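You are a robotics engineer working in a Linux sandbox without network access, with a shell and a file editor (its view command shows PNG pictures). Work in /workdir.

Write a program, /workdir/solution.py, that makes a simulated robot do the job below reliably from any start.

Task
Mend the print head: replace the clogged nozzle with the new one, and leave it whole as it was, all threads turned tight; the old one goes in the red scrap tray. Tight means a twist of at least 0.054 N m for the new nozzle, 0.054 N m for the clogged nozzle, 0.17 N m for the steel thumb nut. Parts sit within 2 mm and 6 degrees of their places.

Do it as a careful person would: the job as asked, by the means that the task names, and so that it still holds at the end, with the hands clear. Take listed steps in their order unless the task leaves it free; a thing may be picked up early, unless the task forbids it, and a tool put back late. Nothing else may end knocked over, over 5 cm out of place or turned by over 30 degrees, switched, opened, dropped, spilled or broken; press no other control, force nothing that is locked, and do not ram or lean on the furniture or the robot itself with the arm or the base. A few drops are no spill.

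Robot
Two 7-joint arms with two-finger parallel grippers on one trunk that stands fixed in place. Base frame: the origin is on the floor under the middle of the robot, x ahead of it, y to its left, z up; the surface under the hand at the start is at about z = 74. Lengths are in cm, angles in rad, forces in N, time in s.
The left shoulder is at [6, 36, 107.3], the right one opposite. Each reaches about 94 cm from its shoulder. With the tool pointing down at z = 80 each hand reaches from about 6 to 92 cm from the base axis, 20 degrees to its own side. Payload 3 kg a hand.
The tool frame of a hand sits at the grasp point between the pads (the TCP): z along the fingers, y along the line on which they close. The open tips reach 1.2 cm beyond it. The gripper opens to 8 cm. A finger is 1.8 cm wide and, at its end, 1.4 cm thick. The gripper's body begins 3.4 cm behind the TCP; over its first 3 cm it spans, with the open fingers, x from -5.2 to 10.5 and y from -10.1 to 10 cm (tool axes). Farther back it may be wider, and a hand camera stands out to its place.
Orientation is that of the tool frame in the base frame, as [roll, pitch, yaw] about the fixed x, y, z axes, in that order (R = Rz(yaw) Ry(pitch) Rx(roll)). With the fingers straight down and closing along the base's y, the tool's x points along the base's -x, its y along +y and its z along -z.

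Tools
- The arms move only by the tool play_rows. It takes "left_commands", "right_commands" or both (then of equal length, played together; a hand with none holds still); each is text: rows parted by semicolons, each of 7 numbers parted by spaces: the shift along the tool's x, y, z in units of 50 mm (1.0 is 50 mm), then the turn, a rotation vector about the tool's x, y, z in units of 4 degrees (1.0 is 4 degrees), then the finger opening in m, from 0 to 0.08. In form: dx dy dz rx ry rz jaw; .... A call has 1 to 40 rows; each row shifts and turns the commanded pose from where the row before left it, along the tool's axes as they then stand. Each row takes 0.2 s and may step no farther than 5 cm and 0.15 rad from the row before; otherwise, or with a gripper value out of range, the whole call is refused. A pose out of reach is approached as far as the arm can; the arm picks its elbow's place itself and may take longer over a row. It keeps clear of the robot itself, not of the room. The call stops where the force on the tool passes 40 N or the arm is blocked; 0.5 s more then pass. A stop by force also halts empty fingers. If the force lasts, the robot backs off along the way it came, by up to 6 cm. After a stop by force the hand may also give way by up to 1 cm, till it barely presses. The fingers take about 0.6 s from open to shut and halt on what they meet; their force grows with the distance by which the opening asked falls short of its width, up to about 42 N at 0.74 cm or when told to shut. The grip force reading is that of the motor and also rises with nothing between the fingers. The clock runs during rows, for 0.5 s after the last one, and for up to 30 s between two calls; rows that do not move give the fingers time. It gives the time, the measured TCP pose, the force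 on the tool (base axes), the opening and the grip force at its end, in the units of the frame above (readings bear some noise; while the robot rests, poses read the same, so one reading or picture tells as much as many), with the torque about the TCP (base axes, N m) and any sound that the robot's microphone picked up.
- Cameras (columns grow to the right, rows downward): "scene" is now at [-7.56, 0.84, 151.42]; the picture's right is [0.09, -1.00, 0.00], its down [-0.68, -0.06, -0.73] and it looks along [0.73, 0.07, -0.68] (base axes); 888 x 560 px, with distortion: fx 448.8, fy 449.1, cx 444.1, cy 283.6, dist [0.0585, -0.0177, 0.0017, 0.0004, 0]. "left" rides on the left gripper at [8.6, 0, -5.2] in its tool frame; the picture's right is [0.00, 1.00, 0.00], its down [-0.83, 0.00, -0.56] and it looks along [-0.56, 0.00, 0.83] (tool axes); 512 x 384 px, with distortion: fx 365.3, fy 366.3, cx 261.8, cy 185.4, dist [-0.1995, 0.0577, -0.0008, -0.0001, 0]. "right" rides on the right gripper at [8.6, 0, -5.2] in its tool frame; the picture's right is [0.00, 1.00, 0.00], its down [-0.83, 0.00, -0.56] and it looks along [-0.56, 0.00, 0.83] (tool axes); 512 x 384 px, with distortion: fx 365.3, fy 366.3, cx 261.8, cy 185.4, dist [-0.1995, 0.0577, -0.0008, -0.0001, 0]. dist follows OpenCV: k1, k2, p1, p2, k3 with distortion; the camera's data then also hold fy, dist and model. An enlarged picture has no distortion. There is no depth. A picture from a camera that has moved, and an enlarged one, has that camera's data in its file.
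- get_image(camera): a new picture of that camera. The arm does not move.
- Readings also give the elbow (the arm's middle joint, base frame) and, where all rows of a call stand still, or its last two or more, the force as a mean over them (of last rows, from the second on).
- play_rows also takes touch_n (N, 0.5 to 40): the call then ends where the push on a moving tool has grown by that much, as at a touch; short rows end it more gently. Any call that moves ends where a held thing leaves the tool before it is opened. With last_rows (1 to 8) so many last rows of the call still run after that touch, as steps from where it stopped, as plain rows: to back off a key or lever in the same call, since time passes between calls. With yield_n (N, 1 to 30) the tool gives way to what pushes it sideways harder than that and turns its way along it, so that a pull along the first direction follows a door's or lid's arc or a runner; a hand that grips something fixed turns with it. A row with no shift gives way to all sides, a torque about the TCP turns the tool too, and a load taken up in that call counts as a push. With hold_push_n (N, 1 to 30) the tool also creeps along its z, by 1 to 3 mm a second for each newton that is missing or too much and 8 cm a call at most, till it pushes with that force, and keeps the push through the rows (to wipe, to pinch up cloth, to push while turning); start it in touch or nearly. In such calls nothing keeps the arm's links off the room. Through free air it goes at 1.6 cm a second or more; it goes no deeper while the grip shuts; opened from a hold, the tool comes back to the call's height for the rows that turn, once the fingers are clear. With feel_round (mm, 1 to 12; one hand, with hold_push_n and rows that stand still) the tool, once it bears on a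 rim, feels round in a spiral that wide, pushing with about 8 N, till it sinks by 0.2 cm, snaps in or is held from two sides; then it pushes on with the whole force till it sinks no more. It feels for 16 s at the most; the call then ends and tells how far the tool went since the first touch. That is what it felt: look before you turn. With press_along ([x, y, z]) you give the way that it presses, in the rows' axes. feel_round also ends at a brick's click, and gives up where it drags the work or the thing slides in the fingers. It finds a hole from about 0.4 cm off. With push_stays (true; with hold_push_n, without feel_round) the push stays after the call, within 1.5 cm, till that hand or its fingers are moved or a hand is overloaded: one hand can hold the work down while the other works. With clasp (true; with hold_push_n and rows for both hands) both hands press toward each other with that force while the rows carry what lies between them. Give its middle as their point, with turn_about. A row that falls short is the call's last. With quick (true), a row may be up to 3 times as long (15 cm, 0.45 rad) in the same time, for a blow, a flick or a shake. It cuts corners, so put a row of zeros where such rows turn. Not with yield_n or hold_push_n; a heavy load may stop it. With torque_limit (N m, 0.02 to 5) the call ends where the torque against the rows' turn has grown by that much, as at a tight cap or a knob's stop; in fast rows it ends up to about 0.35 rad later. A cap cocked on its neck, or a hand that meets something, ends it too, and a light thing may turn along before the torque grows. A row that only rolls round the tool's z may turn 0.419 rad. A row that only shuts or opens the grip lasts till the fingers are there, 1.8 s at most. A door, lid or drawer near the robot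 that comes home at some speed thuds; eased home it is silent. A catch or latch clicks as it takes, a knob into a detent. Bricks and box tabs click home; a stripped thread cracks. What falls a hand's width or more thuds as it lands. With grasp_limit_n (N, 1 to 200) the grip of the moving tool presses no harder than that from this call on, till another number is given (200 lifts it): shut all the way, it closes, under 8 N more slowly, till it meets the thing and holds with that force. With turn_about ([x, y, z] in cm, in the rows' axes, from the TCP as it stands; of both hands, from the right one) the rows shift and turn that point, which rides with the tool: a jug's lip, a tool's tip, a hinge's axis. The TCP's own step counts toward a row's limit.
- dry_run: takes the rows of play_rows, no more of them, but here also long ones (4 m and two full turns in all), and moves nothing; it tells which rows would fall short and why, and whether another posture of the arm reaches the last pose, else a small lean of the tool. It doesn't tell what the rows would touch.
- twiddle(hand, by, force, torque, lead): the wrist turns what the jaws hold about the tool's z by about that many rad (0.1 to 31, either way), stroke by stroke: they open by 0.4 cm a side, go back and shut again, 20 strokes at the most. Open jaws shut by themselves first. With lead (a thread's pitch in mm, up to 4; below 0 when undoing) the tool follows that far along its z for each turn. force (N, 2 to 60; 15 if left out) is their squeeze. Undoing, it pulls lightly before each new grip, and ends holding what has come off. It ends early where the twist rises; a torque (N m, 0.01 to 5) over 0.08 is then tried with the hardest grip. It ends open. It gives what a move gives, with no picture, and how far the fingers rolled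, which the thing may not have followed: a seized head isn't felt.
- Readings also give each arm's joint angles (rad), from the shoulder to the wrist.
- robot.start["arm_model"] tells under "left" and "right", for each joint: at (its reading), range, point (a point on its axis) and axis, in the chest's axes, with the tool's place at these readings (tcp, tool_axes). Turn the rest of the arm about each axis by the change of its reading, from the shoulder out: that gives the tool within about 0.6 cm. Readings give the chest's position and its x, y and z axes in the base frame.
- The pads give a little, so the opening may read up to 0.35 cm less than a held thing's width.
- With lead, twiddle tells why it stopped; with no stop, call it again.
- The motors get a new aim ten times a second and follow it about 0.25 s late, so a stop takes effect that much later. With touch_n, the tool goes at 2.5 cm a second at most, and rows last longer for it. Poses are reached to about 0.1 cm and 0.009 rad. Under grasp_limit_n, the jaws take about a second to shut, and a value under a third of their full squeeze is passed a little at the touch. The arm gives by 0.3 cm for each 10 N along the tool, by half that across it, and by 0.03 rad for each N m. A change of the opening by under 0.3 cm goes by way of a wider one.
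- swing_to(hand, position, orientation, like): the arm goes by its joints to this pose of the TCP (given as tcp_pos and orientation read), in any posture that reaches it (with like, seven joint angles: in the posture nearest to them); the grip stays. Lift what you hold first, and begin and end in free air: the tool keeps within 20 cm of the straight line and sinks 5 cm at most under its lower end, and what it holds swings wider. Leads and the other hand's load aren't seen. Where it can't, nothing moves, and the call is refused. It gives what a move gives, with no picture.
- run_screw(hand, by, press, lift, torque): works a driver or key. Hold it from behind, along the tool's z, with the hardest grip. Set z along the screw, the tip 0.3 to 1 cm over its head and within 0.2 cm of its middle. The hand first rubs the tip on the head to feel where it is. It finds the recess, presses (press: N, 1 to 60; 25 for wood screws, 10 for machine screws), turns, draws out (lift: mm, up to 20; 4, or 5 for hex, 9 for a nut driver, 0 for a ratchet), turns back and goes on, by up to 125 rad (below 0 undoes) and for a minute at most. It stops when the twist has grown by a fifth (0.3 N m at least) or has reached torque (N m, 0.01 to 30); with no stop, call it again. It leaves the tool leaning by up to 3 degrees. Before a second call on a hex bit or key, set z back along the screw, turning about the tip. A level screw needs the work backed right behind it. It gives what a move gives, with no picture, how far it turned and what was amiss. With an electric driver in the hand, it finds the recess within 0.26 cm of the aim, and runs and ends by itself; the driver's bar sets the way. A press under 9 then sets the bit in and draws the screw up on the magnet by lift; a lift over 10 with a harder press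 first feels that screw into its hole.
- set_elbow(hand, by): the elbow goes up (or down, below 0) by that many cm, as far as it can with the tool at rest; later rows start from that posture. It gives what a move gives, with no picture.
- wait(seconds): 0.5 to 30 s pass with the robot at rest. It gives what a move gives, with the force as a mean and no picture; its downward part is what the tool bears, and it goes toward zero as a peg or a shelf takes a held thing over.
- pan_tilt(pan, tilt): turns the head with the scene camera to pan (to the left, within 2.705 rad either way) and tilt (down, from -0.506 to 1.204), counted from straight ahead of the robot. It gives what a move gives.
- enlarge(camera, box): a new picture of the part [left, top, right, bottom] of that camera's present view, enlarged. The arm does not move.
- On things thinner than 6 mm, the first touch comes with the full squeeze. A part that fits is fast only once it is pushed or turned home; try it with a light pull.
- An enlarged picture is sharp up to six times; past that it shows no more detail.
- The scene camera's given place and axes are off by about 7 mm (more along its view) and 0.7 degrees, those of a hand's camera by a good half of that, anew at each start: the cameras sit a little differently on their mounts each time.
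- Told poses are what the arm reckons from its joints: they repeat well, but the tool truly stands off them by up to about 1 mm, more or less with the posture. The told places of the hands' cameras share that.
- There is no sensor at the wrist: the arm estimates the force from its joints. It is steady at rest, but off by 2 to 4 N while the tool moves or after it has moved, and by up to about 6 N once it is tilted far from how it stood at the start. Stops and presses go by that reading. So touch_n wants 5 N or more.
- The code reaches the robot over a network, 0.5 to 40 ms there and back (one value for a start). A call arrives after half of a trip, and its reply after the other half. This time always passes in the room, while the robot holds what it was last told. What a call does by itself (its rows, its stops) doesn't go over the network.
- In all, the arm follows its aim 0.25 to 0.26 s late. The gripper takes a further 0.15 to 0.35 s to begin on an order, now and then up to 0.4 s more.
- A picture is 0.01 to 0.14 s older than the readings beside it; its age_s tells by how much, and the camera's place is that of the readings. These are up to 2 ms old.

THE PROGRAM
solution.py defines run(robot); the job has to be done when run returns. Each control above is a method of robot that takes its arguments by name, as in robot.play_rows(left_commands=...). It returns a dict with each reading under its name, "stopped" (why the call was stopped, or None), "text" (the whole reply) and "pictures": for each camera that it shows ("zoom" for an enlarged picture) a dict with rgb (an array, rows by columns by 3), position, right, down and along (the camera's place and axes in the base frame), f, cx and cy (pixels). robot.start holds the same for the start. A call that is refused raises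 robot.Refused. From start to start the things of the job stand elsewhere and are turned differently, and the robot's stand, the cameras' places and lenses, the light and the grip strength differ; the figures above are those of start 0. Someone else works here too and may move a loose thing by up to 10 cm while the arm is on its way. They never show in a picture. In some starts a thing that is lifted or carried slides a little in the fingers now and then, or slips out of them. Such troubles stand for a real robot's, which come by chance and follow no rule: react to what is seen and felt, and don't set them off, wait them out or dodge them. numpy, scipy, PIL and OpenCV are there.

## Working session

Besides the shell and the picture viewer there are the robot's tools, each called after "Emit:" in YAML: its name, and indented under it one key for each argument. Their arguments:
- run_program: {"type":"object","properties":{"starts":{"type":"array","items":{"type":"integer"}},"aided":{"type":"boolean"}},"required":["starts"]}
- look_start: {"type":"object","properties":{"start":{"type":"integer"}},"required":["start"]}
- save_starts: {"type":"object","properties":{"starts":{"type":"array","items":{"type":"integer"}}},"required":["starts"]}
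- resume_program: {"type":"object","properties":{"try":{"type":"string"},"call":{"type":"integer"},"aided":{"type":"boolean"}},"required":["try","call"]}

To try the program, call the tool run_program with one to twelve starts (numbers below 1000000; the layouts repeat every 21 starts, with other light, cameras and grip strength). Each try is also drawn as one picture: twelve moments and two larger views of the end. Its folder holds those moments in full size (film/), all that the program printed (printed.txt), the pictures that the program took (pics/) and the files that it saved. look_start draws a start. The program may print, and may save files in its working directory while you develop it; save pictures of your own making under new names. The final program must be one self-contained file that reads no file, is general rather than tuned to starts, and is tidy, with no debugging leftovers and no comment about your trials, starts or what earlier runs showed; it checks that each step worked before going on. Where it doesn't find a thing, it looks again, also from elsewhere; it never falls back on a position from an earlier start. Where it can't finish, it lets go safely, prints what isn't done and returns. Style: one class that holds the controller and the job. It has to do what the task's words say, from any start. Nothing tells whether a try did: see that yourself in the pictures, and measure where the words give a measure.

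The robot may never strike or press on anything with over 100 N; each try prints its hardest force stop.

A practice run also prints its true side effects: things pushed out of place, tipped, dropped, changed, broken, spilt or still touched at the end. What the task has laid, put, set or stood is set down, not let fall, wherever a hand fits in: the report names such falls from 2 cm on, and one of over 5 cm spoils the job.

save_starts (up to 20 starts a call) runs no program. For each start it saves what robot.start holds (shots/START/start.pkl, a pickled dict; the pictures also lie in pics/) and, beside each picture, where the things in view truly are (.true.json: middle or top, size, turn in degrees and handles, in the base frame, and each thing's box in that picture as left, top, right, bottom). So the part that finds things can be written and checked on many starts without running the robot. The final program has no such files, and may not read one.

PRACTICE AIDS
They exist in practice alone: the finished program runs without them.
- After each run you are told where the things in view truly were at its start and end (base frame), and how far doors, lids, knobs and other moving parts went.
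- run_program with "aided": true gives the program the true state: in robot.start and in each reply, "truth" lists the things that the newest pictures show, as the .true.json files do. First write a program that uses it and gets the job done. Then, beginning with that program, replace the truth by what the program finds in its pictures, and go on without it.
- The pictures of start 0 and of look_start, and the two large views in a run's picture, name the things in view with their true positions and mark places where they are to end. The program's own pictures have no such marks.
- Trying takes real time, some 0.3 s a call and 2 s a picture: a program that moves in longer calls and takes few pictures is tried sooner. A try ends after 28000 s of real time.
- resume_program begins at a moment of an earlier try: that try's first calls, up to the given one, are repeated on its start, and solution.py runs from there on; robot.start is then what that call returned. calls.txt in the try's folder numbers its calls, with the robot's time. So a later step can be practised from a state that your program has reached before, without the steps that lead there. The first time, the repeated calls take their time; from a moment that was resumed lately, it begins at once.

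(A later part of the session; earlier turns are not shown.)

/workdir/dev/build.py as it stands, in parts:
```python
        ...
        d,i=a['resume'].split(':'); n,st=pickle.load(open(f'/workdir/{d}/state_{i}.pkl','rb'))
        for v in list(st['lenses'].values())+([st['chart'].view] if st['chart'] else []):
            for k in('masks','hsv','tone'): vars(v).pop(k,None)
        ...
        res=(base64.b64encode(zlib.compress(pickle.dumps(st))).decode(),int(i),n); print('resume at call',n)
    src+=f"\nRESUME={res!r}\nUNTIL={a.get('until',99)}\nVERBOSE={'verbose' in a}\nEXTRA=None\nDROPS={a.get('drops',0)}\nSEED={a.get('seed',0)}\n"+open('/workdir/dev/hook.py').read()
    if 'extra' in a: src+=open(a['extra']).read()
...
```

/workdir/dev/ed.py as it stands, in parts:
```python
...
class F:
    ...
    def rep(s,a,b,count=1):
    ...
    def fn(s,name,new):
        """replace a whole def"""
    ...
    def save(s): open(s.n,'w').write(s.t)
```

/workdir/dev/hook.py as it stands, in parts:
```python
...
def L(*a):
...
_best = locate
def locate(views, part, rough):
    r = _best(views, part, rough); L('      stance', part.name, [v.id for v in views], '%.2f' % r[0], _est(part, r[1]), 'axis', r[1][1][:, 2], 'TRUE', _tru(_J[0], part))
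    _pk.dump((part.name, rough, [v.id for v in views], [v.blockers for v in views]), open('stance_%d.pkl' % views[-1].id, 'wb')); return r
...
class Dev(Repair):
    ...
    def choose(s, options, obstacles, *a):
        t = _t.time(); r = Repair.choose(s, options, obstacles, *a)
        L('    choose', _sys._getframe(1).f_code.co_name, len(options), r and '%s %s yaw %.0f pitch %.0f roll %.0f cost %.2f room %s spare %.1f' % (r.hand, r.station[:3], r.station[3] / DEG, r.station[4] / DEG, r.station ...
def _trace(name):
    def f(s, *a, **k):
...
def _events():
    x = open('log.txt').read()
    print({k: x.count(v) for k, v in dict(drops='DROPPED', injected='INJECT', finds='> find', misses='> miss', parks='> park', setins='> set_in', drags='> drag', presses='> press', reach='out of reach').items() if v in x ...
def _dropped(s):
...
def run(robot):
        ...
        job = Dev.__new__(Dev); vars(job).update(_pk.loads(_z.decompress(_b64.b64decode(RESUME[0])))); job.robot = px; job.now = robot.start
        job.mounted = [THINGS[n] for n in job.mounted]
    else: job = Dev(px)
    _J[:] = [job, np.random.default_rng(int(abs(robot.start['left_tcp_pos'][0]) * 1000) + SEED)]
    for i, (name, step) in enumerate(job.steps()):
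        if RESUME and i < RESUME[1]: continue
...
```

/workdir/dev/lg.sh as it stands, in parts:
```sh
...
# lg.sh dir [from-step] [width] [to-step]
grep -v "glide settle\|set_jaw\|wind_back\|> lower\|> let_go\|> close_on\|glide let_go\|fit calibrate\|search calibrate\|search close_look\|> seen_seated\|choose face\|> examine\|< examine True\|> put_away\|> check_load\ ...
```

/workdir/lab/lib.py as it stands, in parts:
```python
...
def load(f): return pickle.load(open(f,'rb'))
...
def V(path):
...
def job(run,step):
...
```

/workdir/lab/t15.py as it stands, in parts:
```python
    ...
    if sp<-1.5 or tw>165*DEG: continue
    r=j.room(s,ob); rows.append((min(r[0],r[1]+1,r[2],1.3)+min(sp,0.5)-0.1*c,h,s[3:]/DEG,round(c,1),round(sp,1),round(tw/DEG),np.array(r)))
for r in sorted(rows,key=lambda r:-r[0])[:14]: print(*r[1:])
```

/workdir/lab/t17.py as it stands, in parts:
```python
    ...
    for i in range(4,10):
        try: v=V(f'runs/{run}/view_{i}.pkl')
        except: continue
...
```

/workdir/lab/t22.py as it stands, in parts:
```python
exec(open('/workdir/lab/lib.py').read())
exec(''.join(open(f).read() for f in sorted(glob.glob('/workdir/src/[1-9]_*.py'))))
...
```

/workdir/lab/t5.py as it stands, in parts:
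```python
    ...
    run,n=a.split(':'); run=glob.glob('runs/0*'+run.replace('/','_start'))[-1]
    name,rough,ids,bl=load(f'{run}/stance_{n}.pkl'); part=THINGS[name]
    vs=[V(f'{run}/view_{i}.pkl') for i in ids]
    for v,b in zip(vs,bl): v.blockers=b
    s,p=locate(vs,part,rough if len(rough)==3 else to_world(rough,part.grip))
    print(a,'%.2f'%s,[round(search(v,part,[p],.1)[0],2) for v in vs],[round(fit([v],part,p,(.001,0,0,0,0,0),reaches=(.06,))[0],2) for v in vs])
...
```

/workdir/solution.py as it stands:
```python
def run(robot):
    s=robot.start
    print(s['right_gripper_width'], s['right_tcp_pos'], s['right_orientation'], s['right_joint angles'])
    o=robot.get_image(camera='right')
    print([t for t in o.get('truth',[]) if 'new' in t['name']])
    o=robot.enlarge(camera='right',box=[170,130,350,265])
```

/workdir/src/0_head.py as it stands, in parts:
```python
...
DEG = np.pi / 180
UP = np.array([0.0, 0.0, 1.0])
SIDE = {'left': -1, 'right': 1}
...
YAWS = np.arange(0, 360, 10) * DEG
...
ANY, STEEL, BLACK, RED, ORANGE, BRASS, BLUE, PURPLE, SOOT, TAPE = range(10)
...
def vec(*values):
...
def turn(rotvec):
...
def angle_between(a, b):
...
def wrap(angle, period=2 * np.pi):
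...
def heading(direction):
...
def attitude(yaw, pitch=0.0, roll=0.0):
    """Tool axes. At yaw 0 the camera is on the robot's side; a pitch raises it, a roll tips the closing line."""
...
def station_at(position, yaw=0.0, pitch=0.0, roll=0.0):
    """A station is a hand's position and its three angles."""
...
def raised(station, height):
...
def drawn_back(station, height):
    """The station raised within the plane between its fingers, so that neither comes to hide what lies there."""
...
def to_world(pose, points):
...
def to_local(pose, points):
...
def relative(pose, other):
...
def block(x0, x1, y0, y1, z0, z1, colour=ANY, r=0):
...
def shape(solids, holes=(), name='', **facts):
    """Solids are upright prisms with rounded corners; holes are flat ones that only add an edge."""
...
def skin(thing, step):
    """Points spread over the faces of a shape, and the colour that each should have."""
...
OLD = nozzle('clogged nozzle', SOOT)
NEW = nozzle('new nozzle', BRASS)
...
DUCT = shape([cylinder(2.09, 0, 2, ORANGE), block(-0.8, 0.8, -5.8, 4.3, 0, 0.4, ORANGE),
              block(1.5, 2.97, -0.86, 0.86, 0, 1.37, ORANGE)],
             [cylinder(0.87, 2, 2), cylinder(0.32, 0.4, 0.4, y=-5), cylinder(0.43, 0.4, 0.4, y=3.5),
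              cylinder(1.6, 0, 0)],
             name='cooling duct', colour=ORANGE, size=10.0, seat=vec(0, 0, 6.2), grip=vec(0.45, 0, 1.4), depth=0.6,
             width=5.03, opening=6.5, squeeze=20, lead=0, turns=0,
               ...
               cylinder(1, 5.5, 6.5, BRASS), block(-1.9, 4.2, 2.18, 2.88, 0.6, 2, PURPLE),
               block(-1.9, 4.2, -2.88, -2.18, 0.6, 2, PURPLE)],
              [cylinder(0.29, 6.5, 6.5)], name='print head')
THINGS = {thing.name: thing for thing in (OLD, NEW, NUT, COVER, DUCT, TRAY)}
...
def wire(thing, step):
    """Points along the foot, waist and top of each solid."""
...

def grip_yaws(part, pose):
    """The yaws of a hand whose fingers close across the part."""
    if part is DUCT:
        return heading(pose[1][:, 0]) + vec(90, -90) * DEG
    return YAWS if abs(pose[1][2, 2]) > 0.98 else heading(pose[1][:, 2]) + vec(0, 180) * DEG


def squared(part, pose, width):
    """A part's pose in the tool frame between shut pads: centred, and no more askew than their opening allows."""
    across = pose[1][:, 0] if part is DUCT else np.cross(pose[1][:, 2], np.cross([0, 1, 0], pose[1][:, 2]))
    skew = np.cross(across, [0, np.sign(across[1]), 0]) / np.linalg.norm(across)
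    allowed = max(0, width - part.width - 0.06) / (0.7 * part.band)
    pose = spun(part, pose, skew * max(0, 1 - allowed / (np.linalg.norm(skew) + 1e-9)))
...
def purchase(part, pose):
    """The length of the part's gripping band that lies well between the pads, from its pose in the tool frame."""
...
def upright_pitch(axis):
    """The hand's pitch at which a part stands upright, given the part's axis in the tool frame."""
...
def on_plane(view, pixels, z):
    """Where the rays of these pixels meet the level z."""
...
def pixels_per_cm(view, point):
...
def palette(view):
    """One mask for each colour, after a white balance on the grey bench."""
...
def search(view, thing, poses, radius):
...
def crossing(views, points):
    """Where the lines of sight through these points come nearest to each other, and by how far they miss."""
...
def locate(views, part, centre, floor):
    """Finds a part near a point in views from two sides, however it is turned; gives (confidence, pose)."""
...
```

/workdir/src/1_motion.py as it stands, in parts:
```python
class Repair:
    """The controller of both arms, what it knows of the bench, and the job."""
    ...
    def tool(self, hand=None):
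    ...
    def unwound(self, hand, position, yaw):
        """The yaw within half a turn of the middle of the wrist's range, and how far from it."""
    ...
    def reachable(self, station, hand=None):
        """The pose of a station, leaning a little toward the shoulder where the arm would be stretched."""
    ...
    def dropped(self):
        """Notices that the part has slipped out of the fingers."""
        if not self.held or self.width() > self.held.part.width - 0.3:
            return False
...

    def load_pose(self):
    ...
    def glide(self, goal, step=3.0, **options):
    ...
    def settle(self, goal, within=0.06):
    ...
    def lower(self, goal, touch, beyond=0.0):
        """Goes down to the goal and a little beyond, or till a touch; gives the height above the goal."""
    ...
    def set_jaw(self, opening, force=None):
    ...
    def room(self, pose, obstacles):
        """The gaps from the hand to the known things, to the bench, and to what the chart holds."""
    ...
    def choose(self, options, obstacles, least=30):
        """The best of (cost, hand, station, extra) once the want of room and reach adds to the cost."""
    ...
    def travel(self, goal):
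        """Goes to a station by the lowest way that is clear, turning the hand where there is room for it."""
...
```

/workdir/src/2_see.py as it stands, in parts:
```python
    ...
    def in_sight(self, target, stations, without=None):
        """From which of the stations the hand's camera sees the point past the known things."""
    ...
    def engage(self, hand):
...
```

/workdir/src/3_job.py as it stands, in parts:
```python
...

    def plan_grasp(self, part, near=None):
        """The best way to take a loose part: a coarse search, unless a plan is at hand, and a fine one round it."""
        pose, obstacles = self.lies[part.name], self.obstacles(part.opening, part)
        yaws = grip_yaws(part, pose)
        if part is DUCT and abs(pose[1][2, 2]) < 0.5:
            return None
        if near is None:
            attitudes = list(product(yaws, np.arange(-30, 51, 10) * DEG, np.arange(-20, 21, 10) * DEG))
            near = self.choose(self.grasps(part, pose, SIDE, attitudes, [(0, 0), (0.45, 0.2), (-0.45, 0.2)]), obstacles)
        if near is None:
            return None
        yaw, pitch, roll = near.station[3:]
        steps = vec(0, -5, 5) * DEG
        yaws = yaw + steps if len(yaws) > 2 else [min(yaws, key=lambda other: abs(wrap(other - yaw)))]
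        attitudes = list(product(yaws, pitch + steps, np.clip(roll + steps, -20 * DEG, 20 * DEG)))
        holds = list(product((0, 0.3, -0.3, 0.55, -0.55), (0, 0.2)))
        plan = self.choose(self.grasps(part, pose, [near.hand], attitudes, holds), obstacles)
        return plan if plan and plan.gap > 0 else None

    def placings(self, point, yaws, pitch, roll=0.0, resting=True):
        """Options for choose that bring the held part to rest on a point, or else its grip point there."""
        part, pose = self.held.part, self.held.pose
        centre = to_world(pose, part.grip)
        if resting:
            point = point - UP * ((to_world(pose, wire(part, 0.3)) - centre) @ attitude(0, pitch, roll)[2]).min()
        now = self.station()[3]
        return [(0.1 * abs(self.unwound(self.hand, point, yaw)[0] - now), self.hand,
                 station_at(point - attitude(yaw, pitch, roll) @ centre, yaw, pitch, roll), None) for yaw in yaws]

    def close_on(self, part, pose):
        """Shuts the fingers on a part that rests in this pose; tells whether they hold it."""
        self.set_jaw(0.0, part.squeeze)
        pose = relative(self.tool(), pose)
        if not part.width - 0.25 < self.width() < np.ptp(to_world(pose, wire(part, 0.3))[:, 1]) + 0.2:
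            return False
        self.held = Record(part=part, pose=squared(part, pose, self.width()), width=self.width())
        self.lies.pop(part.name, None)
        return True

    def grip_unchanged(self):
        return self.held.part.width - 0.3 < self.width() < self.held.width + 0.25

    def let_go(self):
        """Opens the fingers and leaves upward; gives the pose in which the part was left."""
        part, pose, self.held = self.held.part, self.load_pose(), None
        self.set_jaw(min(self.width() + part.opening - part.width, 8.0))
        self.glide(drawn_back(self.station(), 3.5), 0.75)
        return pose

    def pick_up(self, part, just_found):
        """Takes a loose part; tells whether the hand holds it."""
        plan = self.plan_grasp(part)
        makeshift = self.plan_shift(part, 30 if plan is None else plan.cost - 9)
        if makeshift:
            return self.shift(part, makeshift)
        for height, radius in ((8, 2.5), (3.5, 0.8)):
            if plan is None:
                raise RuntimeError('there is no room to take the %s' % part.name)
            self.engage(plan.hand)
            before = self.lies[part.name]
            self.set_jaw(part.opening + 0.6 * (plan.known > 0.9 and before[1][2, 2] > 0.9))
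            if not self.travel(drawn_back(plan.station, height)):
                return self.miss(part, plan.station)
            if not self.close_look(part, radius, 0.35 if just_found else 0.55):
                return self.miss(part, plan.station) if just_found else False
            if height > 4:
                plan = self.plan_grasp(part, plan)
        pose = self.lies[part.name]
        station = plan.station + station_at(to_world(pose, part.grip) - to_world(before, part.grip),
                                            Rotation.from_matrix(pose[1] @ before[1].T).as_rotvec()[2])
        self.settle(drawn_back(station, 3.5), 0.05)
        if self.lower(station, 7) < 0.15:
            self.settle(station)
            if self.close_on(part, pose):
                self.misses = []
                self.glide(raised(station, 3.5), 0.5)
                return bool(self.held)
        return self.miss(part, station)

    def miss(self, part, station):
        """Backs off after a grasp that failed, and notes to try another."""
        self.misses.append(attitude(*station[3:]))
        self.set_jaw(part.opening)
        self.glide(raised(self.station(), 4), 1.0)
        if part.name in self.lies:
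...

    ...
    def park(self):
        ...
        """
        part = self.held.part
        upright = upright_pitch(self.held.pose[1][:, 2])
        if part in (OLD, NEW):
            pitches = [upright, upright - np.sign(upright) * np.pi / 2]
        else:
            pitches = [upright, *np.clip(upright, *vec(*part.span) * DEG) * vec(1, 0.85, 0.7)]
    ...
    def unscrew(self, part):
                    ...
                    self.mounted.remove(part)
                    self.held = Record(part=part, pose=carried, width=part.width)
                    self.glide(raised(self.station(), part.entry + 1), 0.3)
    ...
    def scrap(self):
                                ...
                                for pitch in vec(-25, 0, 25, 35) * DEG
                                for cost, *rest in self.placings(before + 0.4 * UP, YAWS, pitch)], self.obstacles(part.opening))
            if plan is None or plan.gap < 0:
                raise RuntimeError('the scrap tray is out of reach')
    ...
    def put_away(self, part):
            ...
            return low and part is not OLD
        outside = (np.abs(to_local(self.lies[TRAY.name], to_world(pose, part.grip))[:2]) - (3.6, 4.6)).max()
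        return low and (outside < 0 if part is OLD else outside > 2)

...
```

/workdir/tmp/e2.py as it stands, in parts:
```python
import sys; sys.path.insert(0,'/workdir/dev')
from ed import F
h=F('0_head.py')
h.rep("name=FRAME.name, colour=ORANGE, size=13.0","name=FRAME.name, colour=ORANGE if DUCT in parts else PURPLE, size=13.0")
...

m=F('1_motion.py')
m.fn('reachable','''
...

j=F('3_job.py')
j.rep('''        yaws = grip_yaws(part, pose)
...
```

```bash
cd /workdir; cat > tmp/e3.py <<'EOF'
import sys,re; sys.path.insert(0,'/workdir/dev')
from ed import F
j=F('3_job.py')
j.fn('grasps','''
    def grasp_cost(self, hand, point, yaw, pitch, roll):
        axes = attitude(yaw, pitch, roll)
        return (0.2 * abs(pitch) + 0.3 * (abs(roll) > 0.01) + 2.5 * abs(roll) + 2.5 * (hand != self.main)
                + 0.1 * self.unwound(hand, point, yaw)[1]
                + sum(3 * max(0, 1 - angle_between(axes, miss) / 0.6) for miss in self.misses))

    def grasps(self, part, pose, hands, attitudes, holds):
        """Options for choose: each attitude with each hold, which shifts the part across and out of the fingers."""
        centre, options = to_world(pose, part.grip), []
        floor = to_world(pose, wire(part, 0.3))[:, 2].min()
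        seen = self.in_sight(centre, [station_at(centre + 4.5 * UP, *angles) for angles in attitudes], part)
        for angles, clear in zip(attitudes, seen):
            axes, cost = attitude(*angles), 2 * (not clear)
            upright = upright_pitch(pose[1][:, 2] @ axes)
            if part is not OLD:
                cost += (0.6 * (abs(upright) > 0.05) + 0.7 * abs(upright)
                         + 5 * abs(upright - np.clip(upright, *vec(*part.span) * DEG)))
            costs = {hand: cost + self.grasp_cost(hand, centre, *angles) for hand in hands}
            for aside, out in holds:
                position = centre - axes @ vec(aside, 0, part.depth + out)
                position[2] = max(position[2], floor + lowest_height(axes, part.opening))
                hold = purchase(part, relative((position, axes), pose))
                options += [(costs[hand] + abs(aside) + 2 * out + 8 * max(0, 0.6 - hold), hand,
                             station_at(position, *angles), None) for hand in hands if hold > 0.3]
        return options
''')
j.fn('plan_grasp','''
    def plan_grasp(self, part, near=None):
        """The best way to take a loose part squarely: a coarse search, unless a plan is at hand, then a fine one."""
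        pose, obstacles = self.lies[part.name], self.obstacles(part.opening, part)
        yaws = grip_yaws(part, pose)
        if near is None and len(yaws):
            attitudes = list(product(yaws, np.arange(-30, 51, 10) * DEG, np.arange(-20, 21, 10) * DEG))
            near = self.choose(self.grasps(part, pose, SIDE, attitudes, [(0, 0), (0.45, 0.2), (-0.45, 0.2)]), obstacles)
        if near is None:
            return None
        yaw, pitch, roll = near.station[3:]
        steps = vec(0, -5, 5) * DEG
        yaws = yaw + steps if len(yaws) > 2 else [min(yaws, key=lambda other: abs(wrap(other - yaw)))]
        attitudes = list(product(yaws, pitch + steps, np.clip(roll + steps, -20 * DEG, 20 * DEG)))
        holds = list(product((0, 0.3, -0.3, 0.55, -0.55), (0, 0.2)))
        plan = self.choose(self.grasps(part, pose, [near.hand], attitudes, holds), obstacles)
        return plan if plan and plan.gap > 0 else None

    def plan_makeshift(self, part, least):
        """A way to take a part by any two sides, only to move it, if one costs less than this; extra is the opening."""
        pose, best = self.lies[part.name], None
        points, centre = to_world(pose, skin(part, 0.3)[0]), to_world(pose, part.grip)
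        floor, top = points[:, 2].min(), points[:, 2].max()
        for yaw, aside in product(heading(pose[1][:, 2]) + YAWS[:18], (0, 0.5, -0.5)) if least > 0 else ():
            x, y, _ = to_local((centre, turn(yaw * UP)), points).T
            sides = np.percentile(y[np.abs(x - aside) < 0.95], (0, 100))
            opening, options = np.ptp(sides) + 0.8, []
            for angles in product((yaw, yaw + np.pi), np.arange(-30, 41, 10) * DEG, vec(0, -10, 10, -20, 20) * DEG):
                axes = attitude(*angles)
                position = centre + turn(yaw * UP) @ vec(aside, sides.mean(), 0) - 0.7 * axes[:, 2]
                lift = max(floor + lowest_height(axes, opening), top - 1.5) - position[2]
                options += [(abs(aside) + 4 * max(0, lift * (top - floor < 3)) + abs(np.sin(2 * (yaw - heading(pose[1][:, 2]))))
                             + self.grasp_cost(hand, centre, *angles), hand,
                             station_at(position + max(0, lift) * UP, *angles), opening) for hand in SIDE]
            plan = self.choose(options, self.obstacles(opening, part), least) if opening < 7.5 else None
            if plan and plan.gap > 0:
                best, least = plan, plan.cost
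        return best
''')
j.fn('close_on','''
    def close_on(self, part, pose, square=True):
        """Shuts the fingers on a part that rests in this pose; tells whether they hold it."""
        self.set_jaw(0.0, part.squeeze)
        pose, width = relative(self.tool(), pose), self.width()
        if not (part.width - 0.25 if square else 0.3) < width < np.ptp(to_world(pose, wire(part, 0.3))[:, 1]) + 0.2:
            return False
        self.held = Record(part=part, pose=squared(part, pose, width) if square else pose, width=width, square=square)
        self.lies.pop(part.name, None)
        return True
''')
j.rep('''        return self.held.part.width - 0.3 < self.width() < self.held.width + 0.25
''','''        return self.held.square and self.held.part.width - 0.3 < self.width() < self.held.width + 0.25

    def release_width(self):
        return min(self.width() + self.held.part.opening - self.held.part.width, 8.0)
''')
j.fn('let_go','''
    def let_go(self):
        """Opens the fingers and leaves upward; gives the pose in which the part was left."""
        opening, pose, self.held = self.release_width(), self.load_pose(), None
        self.set_jaw(opening)
        self.glide(drawn_back(self.station(), 3.5), 0.75)
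        return pose
''')
j.fn('pick_up','''
    def pick_up(self, part, just_found):
        """Takes a loose part; tells whether the hand holds it."""
        plan = None
        for height, radius in ((8, 2.5), (3.5, 0.8)):
            plan = self.plan_grasp(part, None if plan and plan.extra else plan)
            plan = self.plan_makeshift(part, plan.cost - 9 if plan else 30) or plan
            if plan is None:
                raise RuntimeError('there is no room to take the %s' % part.name)
            self.engage(plan.hand)
            before = self.lies[part.name]
            self.set_jaw(plan.extra or part.opening + 0.6 * (plan.known > 0.9 and before[1][2, 2] > 0.9))
            if not self.travel(drawn_back(plan.station, height)):
                return self.miss(part, plan.station)
            if not self.close_look(part, radius, 0.35 if just_found else 0.55):
                return self.miss(part, plan.station) if just_found else False
        pose = self.lies[part.name]
        station = plan.station + station_at(to_world(pose, part.grip) - to_world(before, part.grip),
                                            Rotation.from_matrix(pose[1] @ before[1].T).as_rotvec()[2])
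        self.settle(drawn_back(station, 3.5), 0.05)
        if self.lower(station, 7) < 0.15:
            self.settle(station)
            if self.close_on(part, pose, square=not plan.extra):
                self.misses = []
                self.glide(raised(station, 3.5), 0.5)
                return bool(self.held)
        return self.miss(part, station)
''')
j.rep('''        self.misses.append(attitude(*station[3:]))
        self.set_jaw(part.opening)
''','''        self.misses.append(attitude(*station[3:]))
        self.set_jaw(max(part.opening, self.width()))
''')
m=re.search(r'    def drag\(.*?(?=    def lower_load)',j.t,re.S); j.t=j.t.replace(m.group(0),'')
j.fn('park','''
    def leans(self):
        """The (pitch, roll) in which the held part may be left on the bench, the best first.

        Where the hand cannot stand it up, a nozzle is laid flat, and a stouter part is left to tip toward upright.
        """
        part, axis = self.held.part, self.held.pose[1][:, 2]
        upright = upright_pitch(axis)
        if part is DUCT and abs(axis[1]) > 0.7:
            return [(self.station()[4], -np.sign(axis[1]) * roll) for roll in (0.55, 0.4)]
        if not self.held.square:
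            return [self.station()[4:]]
        if part in (OLD, NEW):
            return [(upright, 0), (upright - np.sign(upright) * np.pi / 2, 0)]
        return [(pitch, 0) for pitch in (upright, *np.clip(upright, *vec(*part.span) * DEG) * vec(1, 0.85, 0.7))]

    def park(self):
        """Sets the held part on free bench and tells whether it stands there."""
        part, leans = self.held.part, np.array(self.leans())
        options = [(cost + more + 6 * np.abs(lean - leans[0]).sum(), *rest) for cost, spot in self.free_spots(part)[:100]
                   for lean in leans if -0.9 < lean[0] < 1.45 for more, *rest in self.placings(spot, YAWS, *lean)]
        plan = self.choose(options, self.obstacles(self.release_width()))
        if plan is None or plan.gap < 0:
            raise RuntimeError('there is no room to put the %s down' % part.name)
        left = self.lower_load(plan.station, 0.8)
        if left is None:
            return False
        sure = self.grip_unchanged() and abs(left) < 0.5 and self.load_pose()[1][2, 2] > np.cos(0.1)
        position, axes = self.let_go()
        self.lies[part.name] = np.r_[position[:2], self.head[0][2]], turn(heading(axes[:, 0]) * UP)
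        if not sure:
            self.mislay(part)
        return sure
''')
j.rep("self.held = Record(part=part, pose=carried, width=part.width)","self.held = Record(part=part, pose=carried, width=part.width, square=True)")
j.rep('''        part = self.held.part
        thread, over = part.turns * part.lead, part.entry + 0.5
''','''        part = self.held.part
        if not self.held.square:
            return False
        thread, over = part.turns * part.lead, part.entry + 0.5
''')
j.rep('''                                for cost, *rest in self.placings(before + 0.4 * UP, YAWS, pitch)], self.obstacles(part.opening))''',
'''                                for cost, *rest in self.placings(before + 0.4 * UP, YAWS, pitch)],
                               self.obstacles(self.release_width()))''')
j.rep('''        part = self.held.part
        upright = upright_pitch(self.held.pose[1][:, 2])
        for _ in range(4):''','''        upright = upright_pitch(self.held.pose[1][:, 2])
        for _ in range(4):''')
j.rep("- (3.6, 4.6)).max()","- (4.2, 5.2)).max()").rep("outside > 2)","outside > 1.4)")
j.save()
h=F('0_head.py')
h.fn('grip_yaws','''
def grip_yaws(part, pose):
    """The yaws of a hand whose fingers close across the part."""
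    if part is DUCT:
        return heading(pose[1][:, 0]) + vec(90, -90) * DEG if abs(pose[1][2, 0]) < 0.7 else vec()
    return YAWS if abs(pose[1][2, 2]) > 0.98 else heading(pose[1][:, 2]) + vec(0, 180) * DEG


def lowest_height(axes, opening):
    """How low over a floor the TCP of a hand with these axes may come."""
    return np.abs(axes[2]) @ vec(0.95, opening / 2 + 1.4, 1.2) + 0.17
''').save()
F('1_motion.py').rep("self.width() > self.held.part.width - 0.3:","self.width() > min(self.held.width, self.held.part.width) - 0.3:").save()
t=open('/workdir/dev/hook.py').read()
t=t.replace("s.room(r.station, obstacles)","s.room(s.reachable(r.station, r.hand), obstacles)")
t=t.replace("def locate(views, part, rough):\n    r = _best(views, part, rough);","def locate(views, part, rough, floor):\n    r = _best(views, part, rough, floor);")
t=t.replace("        L('    choose', _sys","        if r or _sys._getframe(1).f_code.co_name != 'plan_makeshift': L('    choose', _sys")
t=t.replace("drags='> drag'","makeshifts='choose plan_makeshift'")
open('/workdir/dev/hook.py','w').write(t)
EOF
python3 tmp/e3.py; sed -i 's/rough,part.grip))$/rough,part.grip),74)/' lab/t5.py; sed -i 's/j.room(s,ob)/j.room(j.reachable(s,h),ob)/' lab/t15.py; time python3 lab/t5.py 32/51:155 32/51:179 32/51:208 32/46:252 $(ls runs/032_start24/stance_* | sed 's/.*stance_\([0-9]*\).pkl/32\/24:\1/' | tail -4)
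```

```text
32/51:155 0.51 [0.27, 0.18] [np.float64(0.81), np.float64(0.74)]
32/51:179 0.39 [0.37, 0.03] [np.float64(0.8), np.float64(0.44)]
32/51:208 0.52 [0.31, 0.14] [np.float64(0.85), np.float64(0.73)]
32/46:252 0.45 [0.23, 0.23] [np.float64(0.82), np.float64(0.81)]
32/24:252 0.86 [0.54, 0.64] [np.float64(0.97), np.float64(0.76)]
32/24:267 0.19 [0.37, 0.19] [np.float64(0.27), np.float64(0.24)]
32/24:33 0.84 [0.46, 0.37] [np.float64(0.88), np.float64(0.8)]
real	0m57.960s
user	0m56.751s
sys	0m0.456s
```

View /workdir/tmp/m.png

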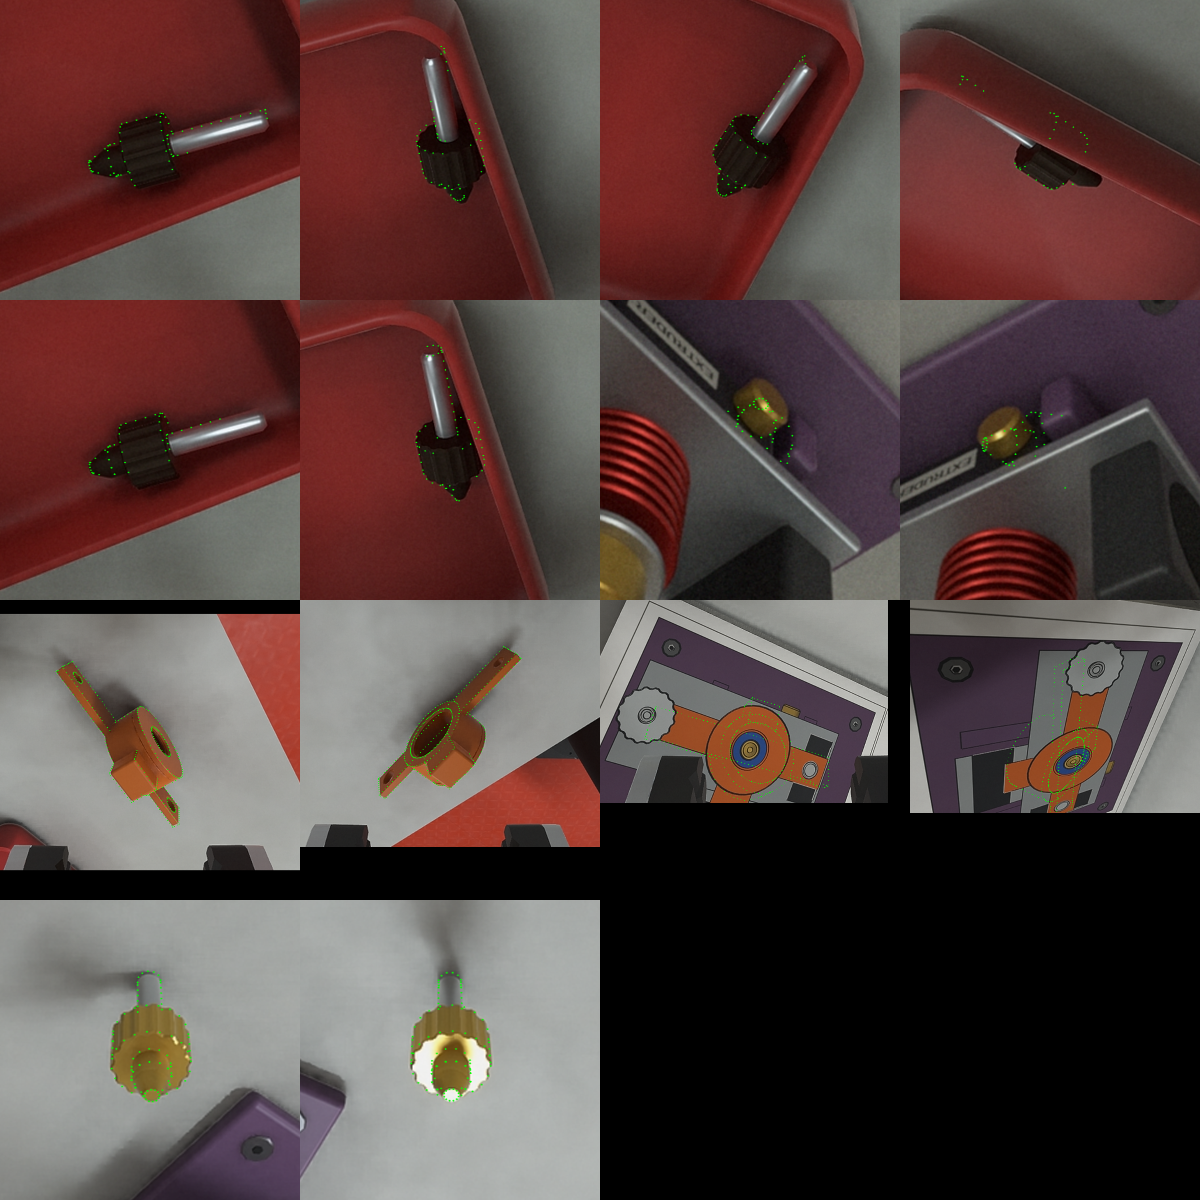

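```bash
cd /workdir; cat > tmp/e4.py <<'EOF'
import sys,re; sys.path.insert(0,'/workdir/dev')
from ed import F
F('3_job.py').rep('''        self.set_jaw(max(part.opening, self.width()))
''','''        if not self.jaw[self.hand]:
            self.set_jaw(np.clip(self.width() + 0.8, part.opening, 8.0))
''').save()
EOF
python3 tmp/e4.py; cat > lab/t23.py <<'EOF'
exec(open('/workdir/lab/lib.py').read())
vs=[V(f'runs/032_start46/view_{i}.pkl') for i in (250,252)]
pts=[]
for v in vs:
    m=np.uint8(palette(v)[BRASS]); n,l,st,c=cv2.connectedComponentsWithStats(m)
    mid=vec(*m.shape[::-1])/2
    k=min([k for k in range(1,n) if st[k,4]>200],key=lambda k:np.linalg.norm(c[k]-mid)); print(st[k],c[k],pixels_per_cm(v,vec(74.6,2.3,76)))
    pts.append(on_plane(v,c[k],76))
p,miss=crossing(vs,pts); print(p,miss,to_local(vs[0].d['head'],p))
EOF
python3 lab/t23.py; cat > lab/t24.py <<'EOF'
exec(open('/workdir/lab/lib.py').read())
for a in sys.argv[1:]:
    run,step,n=a.split(':'); run=glob.glob('runs/0*'+run.replace('/','_start'))[-1]
    j=job(run[5:],int(step)); name,rough,ids,bl=load(f'{run}/stance_{n}.pkl'); part=THINGS[name]
    vs=[V(f'{run}/view_{i}.pkl') for i in ids]
    for v,b in zip(vs,bl): v.blockers=b
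    d=vs[-1].d; j.lies=d['lies']; j.mounted=[THINGS[k] for k in d['mounted']]; j.now=d['now']; j.hand=d['camera']; j.misses=[]
    s,p=locate(vs,part,rough,j.head[0][2]); j.lies[name]=p
    print(a,name,'%.2f'%s,to_local(j.head,to_world(p,part.grip)),'axis',p[1][:,2]@j.head[1],'heading %.0f'%(heading(p[1][:,2])/DEG))
    for f in (lambda:j.plan_grasp(part),lambda:j.plan_makeshift(part,30)):
        t=time.time(); r=f()
        print('   ',r and (r.hand,r.station[:3],r.station[3:]/DEG,r.extra and round(r.extra,1),round(r.cost,1),np.array(j.room(j.reachable(r.station,r.hand),j.obstacles(r.extra or part.opening,part)))),'%.1fs'%(time.time()-t))
EOF
for r in 028_start24 028_start41 032_start41 032_start46; do grep -h "^==\|stance\|> drag" runs/$r/log.txt | grep -B1 "> drag" | head -2 | cut -c1-130;  awk '/^==/{s=$2} /> drag/{print s; exit}' runs/$r/log.txt; done
```

```text
[ 220  158   45   46 1392] [241.74 180.  ] 44.223241890121976
[ 188  198   45   43 1372] [209.84 219.5 ] 42.36798652193076
[73.8   2.18 75.69] 0.019754760928394347 [-2.32  1.26  1.65]
      stance new nozzle [202, 204] 0.78 [ 86.32 -13.58  74.93] yaw -236 tilt 90.0 axis [ 0.56 -0.83  0.  ] TRUE ([86.3, -13.5, 74.
  > drag #204 t429 new nozzle
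5
      stance cooling duct [325, 327] 0.86 [74.09  7.32 75.06] yaw -100 tilt 0.0 axis [-0.  0.  1.] TRUE ([74.1, 7.3, 75.0], -100.0
  > drag #327 t636 cooling duct
7
      stance new nozzle [168, 170] 0.80 [68.86 22.06 74.8 ] yaw 15 tilt 90.0 axis [0.97 0.26 0.  ] TRUE ([68.9, 22.0, 74.8], -76.0
  > drag #170 t395 new nozzle
5
      stance new nozzle [254, 256] 0.53 [74.61  2.01 73.97] yaw 46 tilt 31.3 axis [-0.46  0.24  0.85] TRUE ([70.4, -17.6, 74.7], -
  > drag #256 t510 new nozzle
5
```

```bash
cd /workdir; python3 - <<'EOF'
import sys,re; sys.path.insert(0,'/workdir/dev')
from ed import F
F('0_head.py').rep("block(-1.9, 4.2, -2.88, -2.18, 0.6, 2, PURPLE)],","block(-1.9, 4.2, -2.88, -2.18, 0.6, 2, PURPLE), block(-2.6, -2.05, 0.8, 1.7, 1.2, 2.1, BRASS, r=0.25)],").save()
EOF
python3 lab/t24.py 32/49:5:169 32/35:5:202 32/24:7:252 28/24:5:204 28/41:7:327 32/41:5:170
```

```text
Traceback (most recent call last):
  File "/workdir/lab/t24.py", line 4, in <module>
    j=job(run[5:],int(step)); name,rough,ids,bl=load(f'{run}/stance_{n}.pkl'); part=THINGS[name]
                                                ~~~~^^^^^^^^^^^^^^^^^^^^^^^^^
  File "<string>", line 4, in load
FileNotFoundError: [Errno 2] No such file or directory: '<function run at 0x7f9b4d094400>/stance_169.pkl'
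```

```bash
cd /workdir; sed -i 's/\brun\b/rd/g' lab/t24.py; python3 lab/t24.py 32/49:5:169 32/35:5:202 32/24:7:252 28/24:5:204 28/41:7:327 32/41:5:170
```

```text
32/49:5:169 new nozzle 0.84 [1.37 8.14 0.83] axis [-1.   -0.07  0.  ] heading -176
    None 0.2s
    ('left', array([78.12, 18.89, 75.75]), array([-86., -20.,   0.]), np.float64(4.8), np.float64(2.9), array([0.38, 0.28, 3.  ])) 6.4s
32/35:5:202 new nozzle 0.69 [ 12.43 -17.54   0.63] axis [-0.98  0.19 -0.  ] heading 170
    ('right', array([ 87.99, -11.25,  75.64]), array([169.68,  40.  ,   0.  ]), None, np.float64(19.5), array([ 3.  ,  0.09, -1.02])) 0.1s
    ('right', array([ 87.73, -11.06,  75.62]), array([-20.32, -30.  ,   0.  ]), np.float64(2.3), np.float64(12.2), array([ 3.  ,  0.09, -0.18])) 2.9s
32/24:7:252 cooling duct 0.86 [-15.16   9.07   2.53] axis [-1.   -0.04 -0.  ] heading -178
    None 0.0s
    ('right', array([61.31,  5.15, 77.71]), array([92.26,  0.  ,  0.  ]), np.float64(2.8), np.float64(0.0), array([3.  , 2.48, 3.  ])) 1.3s
28/24:5:204 new nozzle 0.78 [ 10.59 -10.05   0.9 ] axis [ 0.56 -0.83  0.  ] heading -56
    None 0.0s
    ('right', array([ 86.22, -13.65,  75.73]), array([ 33.89, -10.  ,   0.  ]), np.float64(4.8), np.float64(1.3), array([0.75, 0.26, 1.13])) 1.8s
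28/41:7:327 cooling duct 0.86 [-6.71 -3.01  1.39] axis [-0.  0.  1.] heading 153
    None 0.6s
    ('left', array([73.61,  8.68, 76.07]), array([-157.39,   30.  ,    0.  ]), np.float64(6.6), np.float64(1.2), array([0.89, 0.49, 3.  ])) 1.8s
32/41:5:170 new nozzle 0.80 [-11.46  11.13   0.74] axis [0.97 0.26 0.  ] heading 15
    None 0.3s
    ('left', array([69.4 , 22.13, 75.5 ]), array([-35.21,   0.  ,   0.  ]), np.float64(3.3), np.float64(1.5), array([0.58, 0.24, 3.  ])) 7.5s
```

```bash
cd /workdir; sed -i 's/plan.cost - 9 if plan/plan.cost - 6 if plan/' src/3_job.py; python3 - <<'EOF'
t=open('/workdir/dev/build.py').read()
t=t.replace("""        for v in list(st['lenses']""","""        if 'view' in a:
            n=int(a['view']); w=pickle.load(open(f'/workdir/{d}/view_{n}.pkl','rb')); import numpy as np
            st.update(lies=w['lies'],mounted=w['mounted'],head=w['head'],held=None,hand=w['camera'],aim=None)
            name,rough=pickle.load(open(f'/workdir/{d}/stance_{n}.pkl','rb'))[:2]; st['missing']={name:rough}; st['lies'].pop(name,None)
        st.setdefault('heard','')
        for v in list(st['lenses']""")
open('/workdir/dev/build.py','w').write(t)
t=open('/workdir/dev/hook.py').read()
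t=t.replace("""        job.mounted = [THINGS[n] for n in job.mounted]
""","""        job.mounted = [THINGS[n] for n in job.mounted]
        if job.aim is None:
            job.now = px.wait(seconds=0.5); job.aim = {h: job.tool(h) for h in SIDE}; job.jaw = {h: min(job.width(h), 8.0) for h in SIDE}
""")
open('/workdir/dev/hook.py','w').write(t)
EOF
python3 dev/build.py resume=runs/032_start49:5 view=169 until=6
```

```text
resume at call 169
```

Emit:
resume_program:
  try: "032_start49"
  call: 169
  aided: true

```text
start 49: the program ran to its end; ended at 672 s after 144 calls; force stops 0; side effects: none; picture: runs/035_start49/film.png
truly, at the start (base frame, cm): cooling duct middle [76.4, 10.2, 81.2], turned -90.0 degrees; new nozzle middle [87.4, 20.5, 76.0], turned -51.0 degrees; silicone heater cover middle [76.0, 11.0, 80.7], turned -90.0 degrees; steel thumb nut middle [76.0, 6.0, 81.5], turned -90.0 degrees; clogged nozzle middle [76.0, 11.0, 80.4], turned -90.0 degrees; red scrap tray top [77.0, 26.5, 74.4], turned -90.0 degrees; printed plant pot middle [65.0, -19.0, 76.4], turned -90.0 degrees; shipping label middle [84.2, -24.3, 81.5], turned -45.0 degrees; printed impeller middle [65.0, -28.0, 75.3], turned -70.0 degrees; red scrap tray middle [77.0, 26.5, 75.2], turned -90.0 degrees; label feeder middle [86.1, -22.4, 77.7], turned -45.0 degrees; small shipping carton left bottom flap middle [64.5, -43.0, 74.8], turned to 0.0 degrees (shut 90.0, open 0.0); small shipping carton left wall middle [73.0, -43.0, 74.8], turned to 2.0 degrees (shut 90.0, open 0.0)
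truly, at the end (base frame, cm): cooling duct middle [62.1, 9.8, 75.0], turned -90.0 degrees; new nozzle middle [76.0, 11.0, 80.4], turned -177.0 degrees; silicone heater cover middle [66.7, 19.6, 75.1], turned -89.0 degrees; steel thumb nut middle [68.0, 0.0, 74.9], turned -13.0 degrees; clogged nozzle middle [77.4, 26.2, 75.2], turned 151.0 degrees; red scrap tray top [77.0, 26.5, 74.4], turned -90.0 degrees; red scrap tray middle [77.0, 26.5, 75.2], turned -90.0 degrees; leaflet middle [102.8, 16.4, 87.3], turned -91.0 degrees; printed plant pot middle [65.0, -19.0, 76.4], turned -90.0 degrees; label feeder middle [86.1, -22.4, 77.7], turned -45.0 degrees; shipping label middle [84.2, -24.3, 81.5], turned -45.0 degrees; printed impeller middle [65.0, -28.0, 75.3], turned -70.0 degrees; small shipping carton left bottom flap middle [64.5, -43.0, 74.8], turned to 0.0 degrees (shut 90.0, open 0.0); small shipping carton front bottom flap middle [64.1, -46.5, 74.2], turned to 0.0 degrees (shut 90.0, open 0.0)
truly, parts that move: small shipping carton left bottom flap turns from 90 (shut) to 0 (open) degrees: 0 at the start, 0 to 0 on the way, 0 at the end; small shipping carton left wall turns from 90 (shut) to 0 (open) degrees: 2 at the start, 2 to 2 on the way, 2 at the end; small shipping carton front bottom flap turns from 90 (shut) to 0 (open) degrees: 0 at the start, 0 to 0 on the way, 0 at the end; small shipping carton left top flap turns from 90 (shut) to 0 (open) degrees: 0 at the start, 0 to 0 on the way, 0 at the end
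{'finds': 4, 'misses': 2, 'parks': 1, 'setins': 2, 'makeshifts': 156}
done #313 t672 real 208
```

```bash
cd /workdir; sed -i 's/grep -v "glide settle/grep -v "plan_makeshift\\|glide settle/' dev/lg.sh; python3 - <<'EOF'
t=open('/workdir/dev/hook.py').read()
t=t.replace("if r or _sys._getframe(1).f_code.co_name != 'plan_makeshift': L('    choose'","if _sys._getframe(1).f_code.co_name != 'plan_makeshift': L('    choose'")
t=t.replace("def _trace(name):","""    def plan_makeshift(s, part, least):
        r = Repair.plan_makeshift(s, part, least)
        if r: L('    MAKESHIFT', r.hand, r.station[:3], r.station[3:] / DEG, 'open %.1f cost %.1f' % (r.extra, r.cost), np.array(s.room(s.reachable(r.station, r.hand), s.obstacles(r.extra, part))))
        return r
def _trace(name):""").replace("makeshifts='choose plan_makeshift'","makeshifts='MAKESHIFT'")
open('/workdir/dev/hook.py','w').write(t)
EOF
grep -v "fit\|search\|choose face\|scan" runs/035_start49/log.txt | awk '/plan_makeshift/{l=$0;next} {if(l)print l; l=""; print}' | sed 's/  */ /g' | cut -c1-170 | head -70
```

```text
== 5 put on the new nozzle #170 t378 real 0
 > find #170 t378 new nozzle
 > examine #175 t383 new nozzle
 stance new nozzle [177, 179] 0.76 [78.08 19.12 74.82] yaw 1 tilt 90.0 axis [-1. -0.01 0. ] TRUE ([77.9, 19.2, 74.8], 95.0, 90)
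 < examine True
 > pick_up #179 t388 new nozzle
 choose plan_grasp 56 left [76.95 19.11 75.84] yaw -179 pitch 50 roll 0 cost 14.18 room [-0.5 0.32 3. ] spare 14.9 0.1s
 choose plan_grasp 12 left [77. 19.11 75.79] yaw -179 pitch 50 roll 0 cost 13.69 room [-0.56 0.27 3. ] spare 14.9 0.0s
 choose plan_makeshift 160 left [78.08 18.86 75.74] yaw -89 pitch -20 roll 0 cost 2.48 room [0.49 0.27 3. ] spare 6.8 0.0s
 choose plan_grasp 56 left [76.86 19.05 75.79] yaw -176 pitch 50 roll 0 cost 15.79 room [-0.66 0.27 3. ] spare 15.0 0.1s
 choose plan_grasp 12 left [76.86 19.05 75.79] yaw -176 pitch 50 roll 0 cost 15.79 room [-0.66 0.27 3. ] spare 15.0 0.0s
 choose plan_makeshift 160 left [78.15 18.88 75.74] yaw -86 pitch -20 roll 0 cost 3.12 room [0.36 0.27 3. ] spare 7.1 0.0s
 > miss #185 t409 new nozzle
 < miss False
 < pick_up False
 > find #186 t411 new nozzle
 > examine #191 t416 new nozzle
 stance new nozzle [193, 195] 0.76 [78.11 19.13 74.88] yaw 1 tilt 90.0 axis [-1. -0.02 0. ] TRUE ([77.9, 19.2, 74.8], 95.0, 90)
 < examine True
 > pick_up #195 t421 new nozzle
 choose plan_grasp 56 left [76.98 19.1 75.9 ] yaw -179 pitch 50 roll 0 cost 14.13 room [-0.5 0.38 3. ] spare 14.9 0.1s
 choose plan_grasp 12 left [77.03 19.11 75.84] yaw -179 pitch 50 roll 0 cost 13.31 room [-0.54 0.33 3. ] spare 14.9 0.0s
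 choose plan_makeshift 160 left [78.11 19.25 75.69] yaw 91 pitch 10 roll 0 cost 2.83 room [0.48 0.33 3. ] spare 6.5 0.0s
 choose plan_grasp 56 left [76.85 19.06 75.84] yaw -177 pitch 50 roll 0 cost 14.85 room [-0.6 0.33 3. ] spare 15.1 0.1s
 choose plan_grasp 12 left [77.04 19.07 75.84] yaw -177 pitch 50 roll 0 cost 13.94 room [-0.58 0.33 3. ] spare 14.9 0.0s
 choose plan_makeshift 160 left [78.11 19.02 75.58] yaw 83 pitch 0 roll 0 cost 4.08 room [0.16 0.36 3. ] spare 5.7 0.0s
 > miss #201 t448 new nozzle
 < miss False
 < pick_up False
 > find #202 t450 new nozzle
 > examine #207 t455 new nozzle
 stance new nozzle [209, 211] 0.89 [78.11 19.14 74.84] yaw 4 tilt 90.0 axis [-1. -0.07 0. ] TRUE ([77.9, 19.2, 74.8], 95.0, 90)
 < examine True
 > pick_up #211 t460 new nozzle
 choose plan_grasp 56 left [76.98 19.06 75.86] yaw -176 pitch 50 roll 0 cost 15.57 room [-0.6 0.34 3. ] spare 14.9 0.0s
 choose plan_grasp 12 left [77.03 19.06 75.79] yaw -176 pitch 50 roll 0 cost 15.30 room [-0.68 0.27 3. ] spare 14.9 0.0s
 choose plan_makeshift 160 left [78.23 19.15 76.13] yaw -86 pitch 0 roll 10 cost 4.74 room [0.57 0.27 2.86] spare 2.4 0.0s
 choose plan_grasp 56 left [76.97 19.07 75.86] yaw -176 pitch 50 roll 0 cost 15.51 room [-0.59 0.34 3. ] spare 15.0 0.1s
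 choose plan_grasp 12 left [77.02 19.08 75.79] yaw -176 pitch 50 roll 0 cost 15.34 room [-0.69 0.27 3. ] spare 14.9 0.0s
 choose plan_makeshift 160 left [78.22 19.17 76.13] yaw -86 pitch 0 roll 10 cost 4.74 room [0.57 0.27 2.86] spare 2.4 0.0s
 > lower #219 t488
 < lower 0.02937056049729847
 > close_on #222 t491 new nozzle
 < close_on True
 < pick_up True
 > set_in #224 t497
 < set_in False
 > park #224 t497
 choose park 3600 left [75.17 -3.85 76.21] yaw 30 pitch 0 roll 10 cost 5.69 room [1.82 0.6 1.96] spare 2.8 0.0s
 carry new nozzle 37 top 87
 > lower #226 t507
 #227 t509 glide lower [75.2, -3.86, 76.29] F [-1.3, 0.3, 0.2] w 0.9 T 0.0 TOUCH 
 < lower 0.08496800524426362
 > let_go #227 t509
 < park False
 > find #229 t511 new nozzle
 > examine #233 t516 new nozzle
 stance new nozzle [235, 237] 0.84 [75.24 -3.68 74.81] yaw -60 tilt 90.0 axis [ 0.5 -0.87 0. ] TRUE ([75.1, -3.6, 74.7], -150.0, 90)
 < examine True
 > pick_up #237 t521 new nozzle
 choose plan_grasp 56 right [75.55 -4.22 75.66] yaw 120 pitch 0 roll 0 cost 5.47 room [3. 0.44 0.68] spare 3.4 0.0s
 choose plan_grasp 78 right [75.44 -4.02 75.69] yaw 120 pitch -5 roll 0 cost 5.16 room [3. 0.39 0.74] spare 3.2 0.0s
 > calibrate #237 t521
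 fix [ 0.3 -0.24 -0.45] [-0.11 -0.43 0.26] head [76.09 10.97 74.02] -0.12
 choose plan_grasp 70 right [75.3 -3.93 75.69] yaw 120 pitch -5 roll 0 cost 4.92 room [3. 0.39 0.86] spare 3.3 0.0s
 > lower #263 t568
 < lower -0.09676326276095892
 > close_on #266 t571 new nozzle
 < close_on True
 < pick_up True
```

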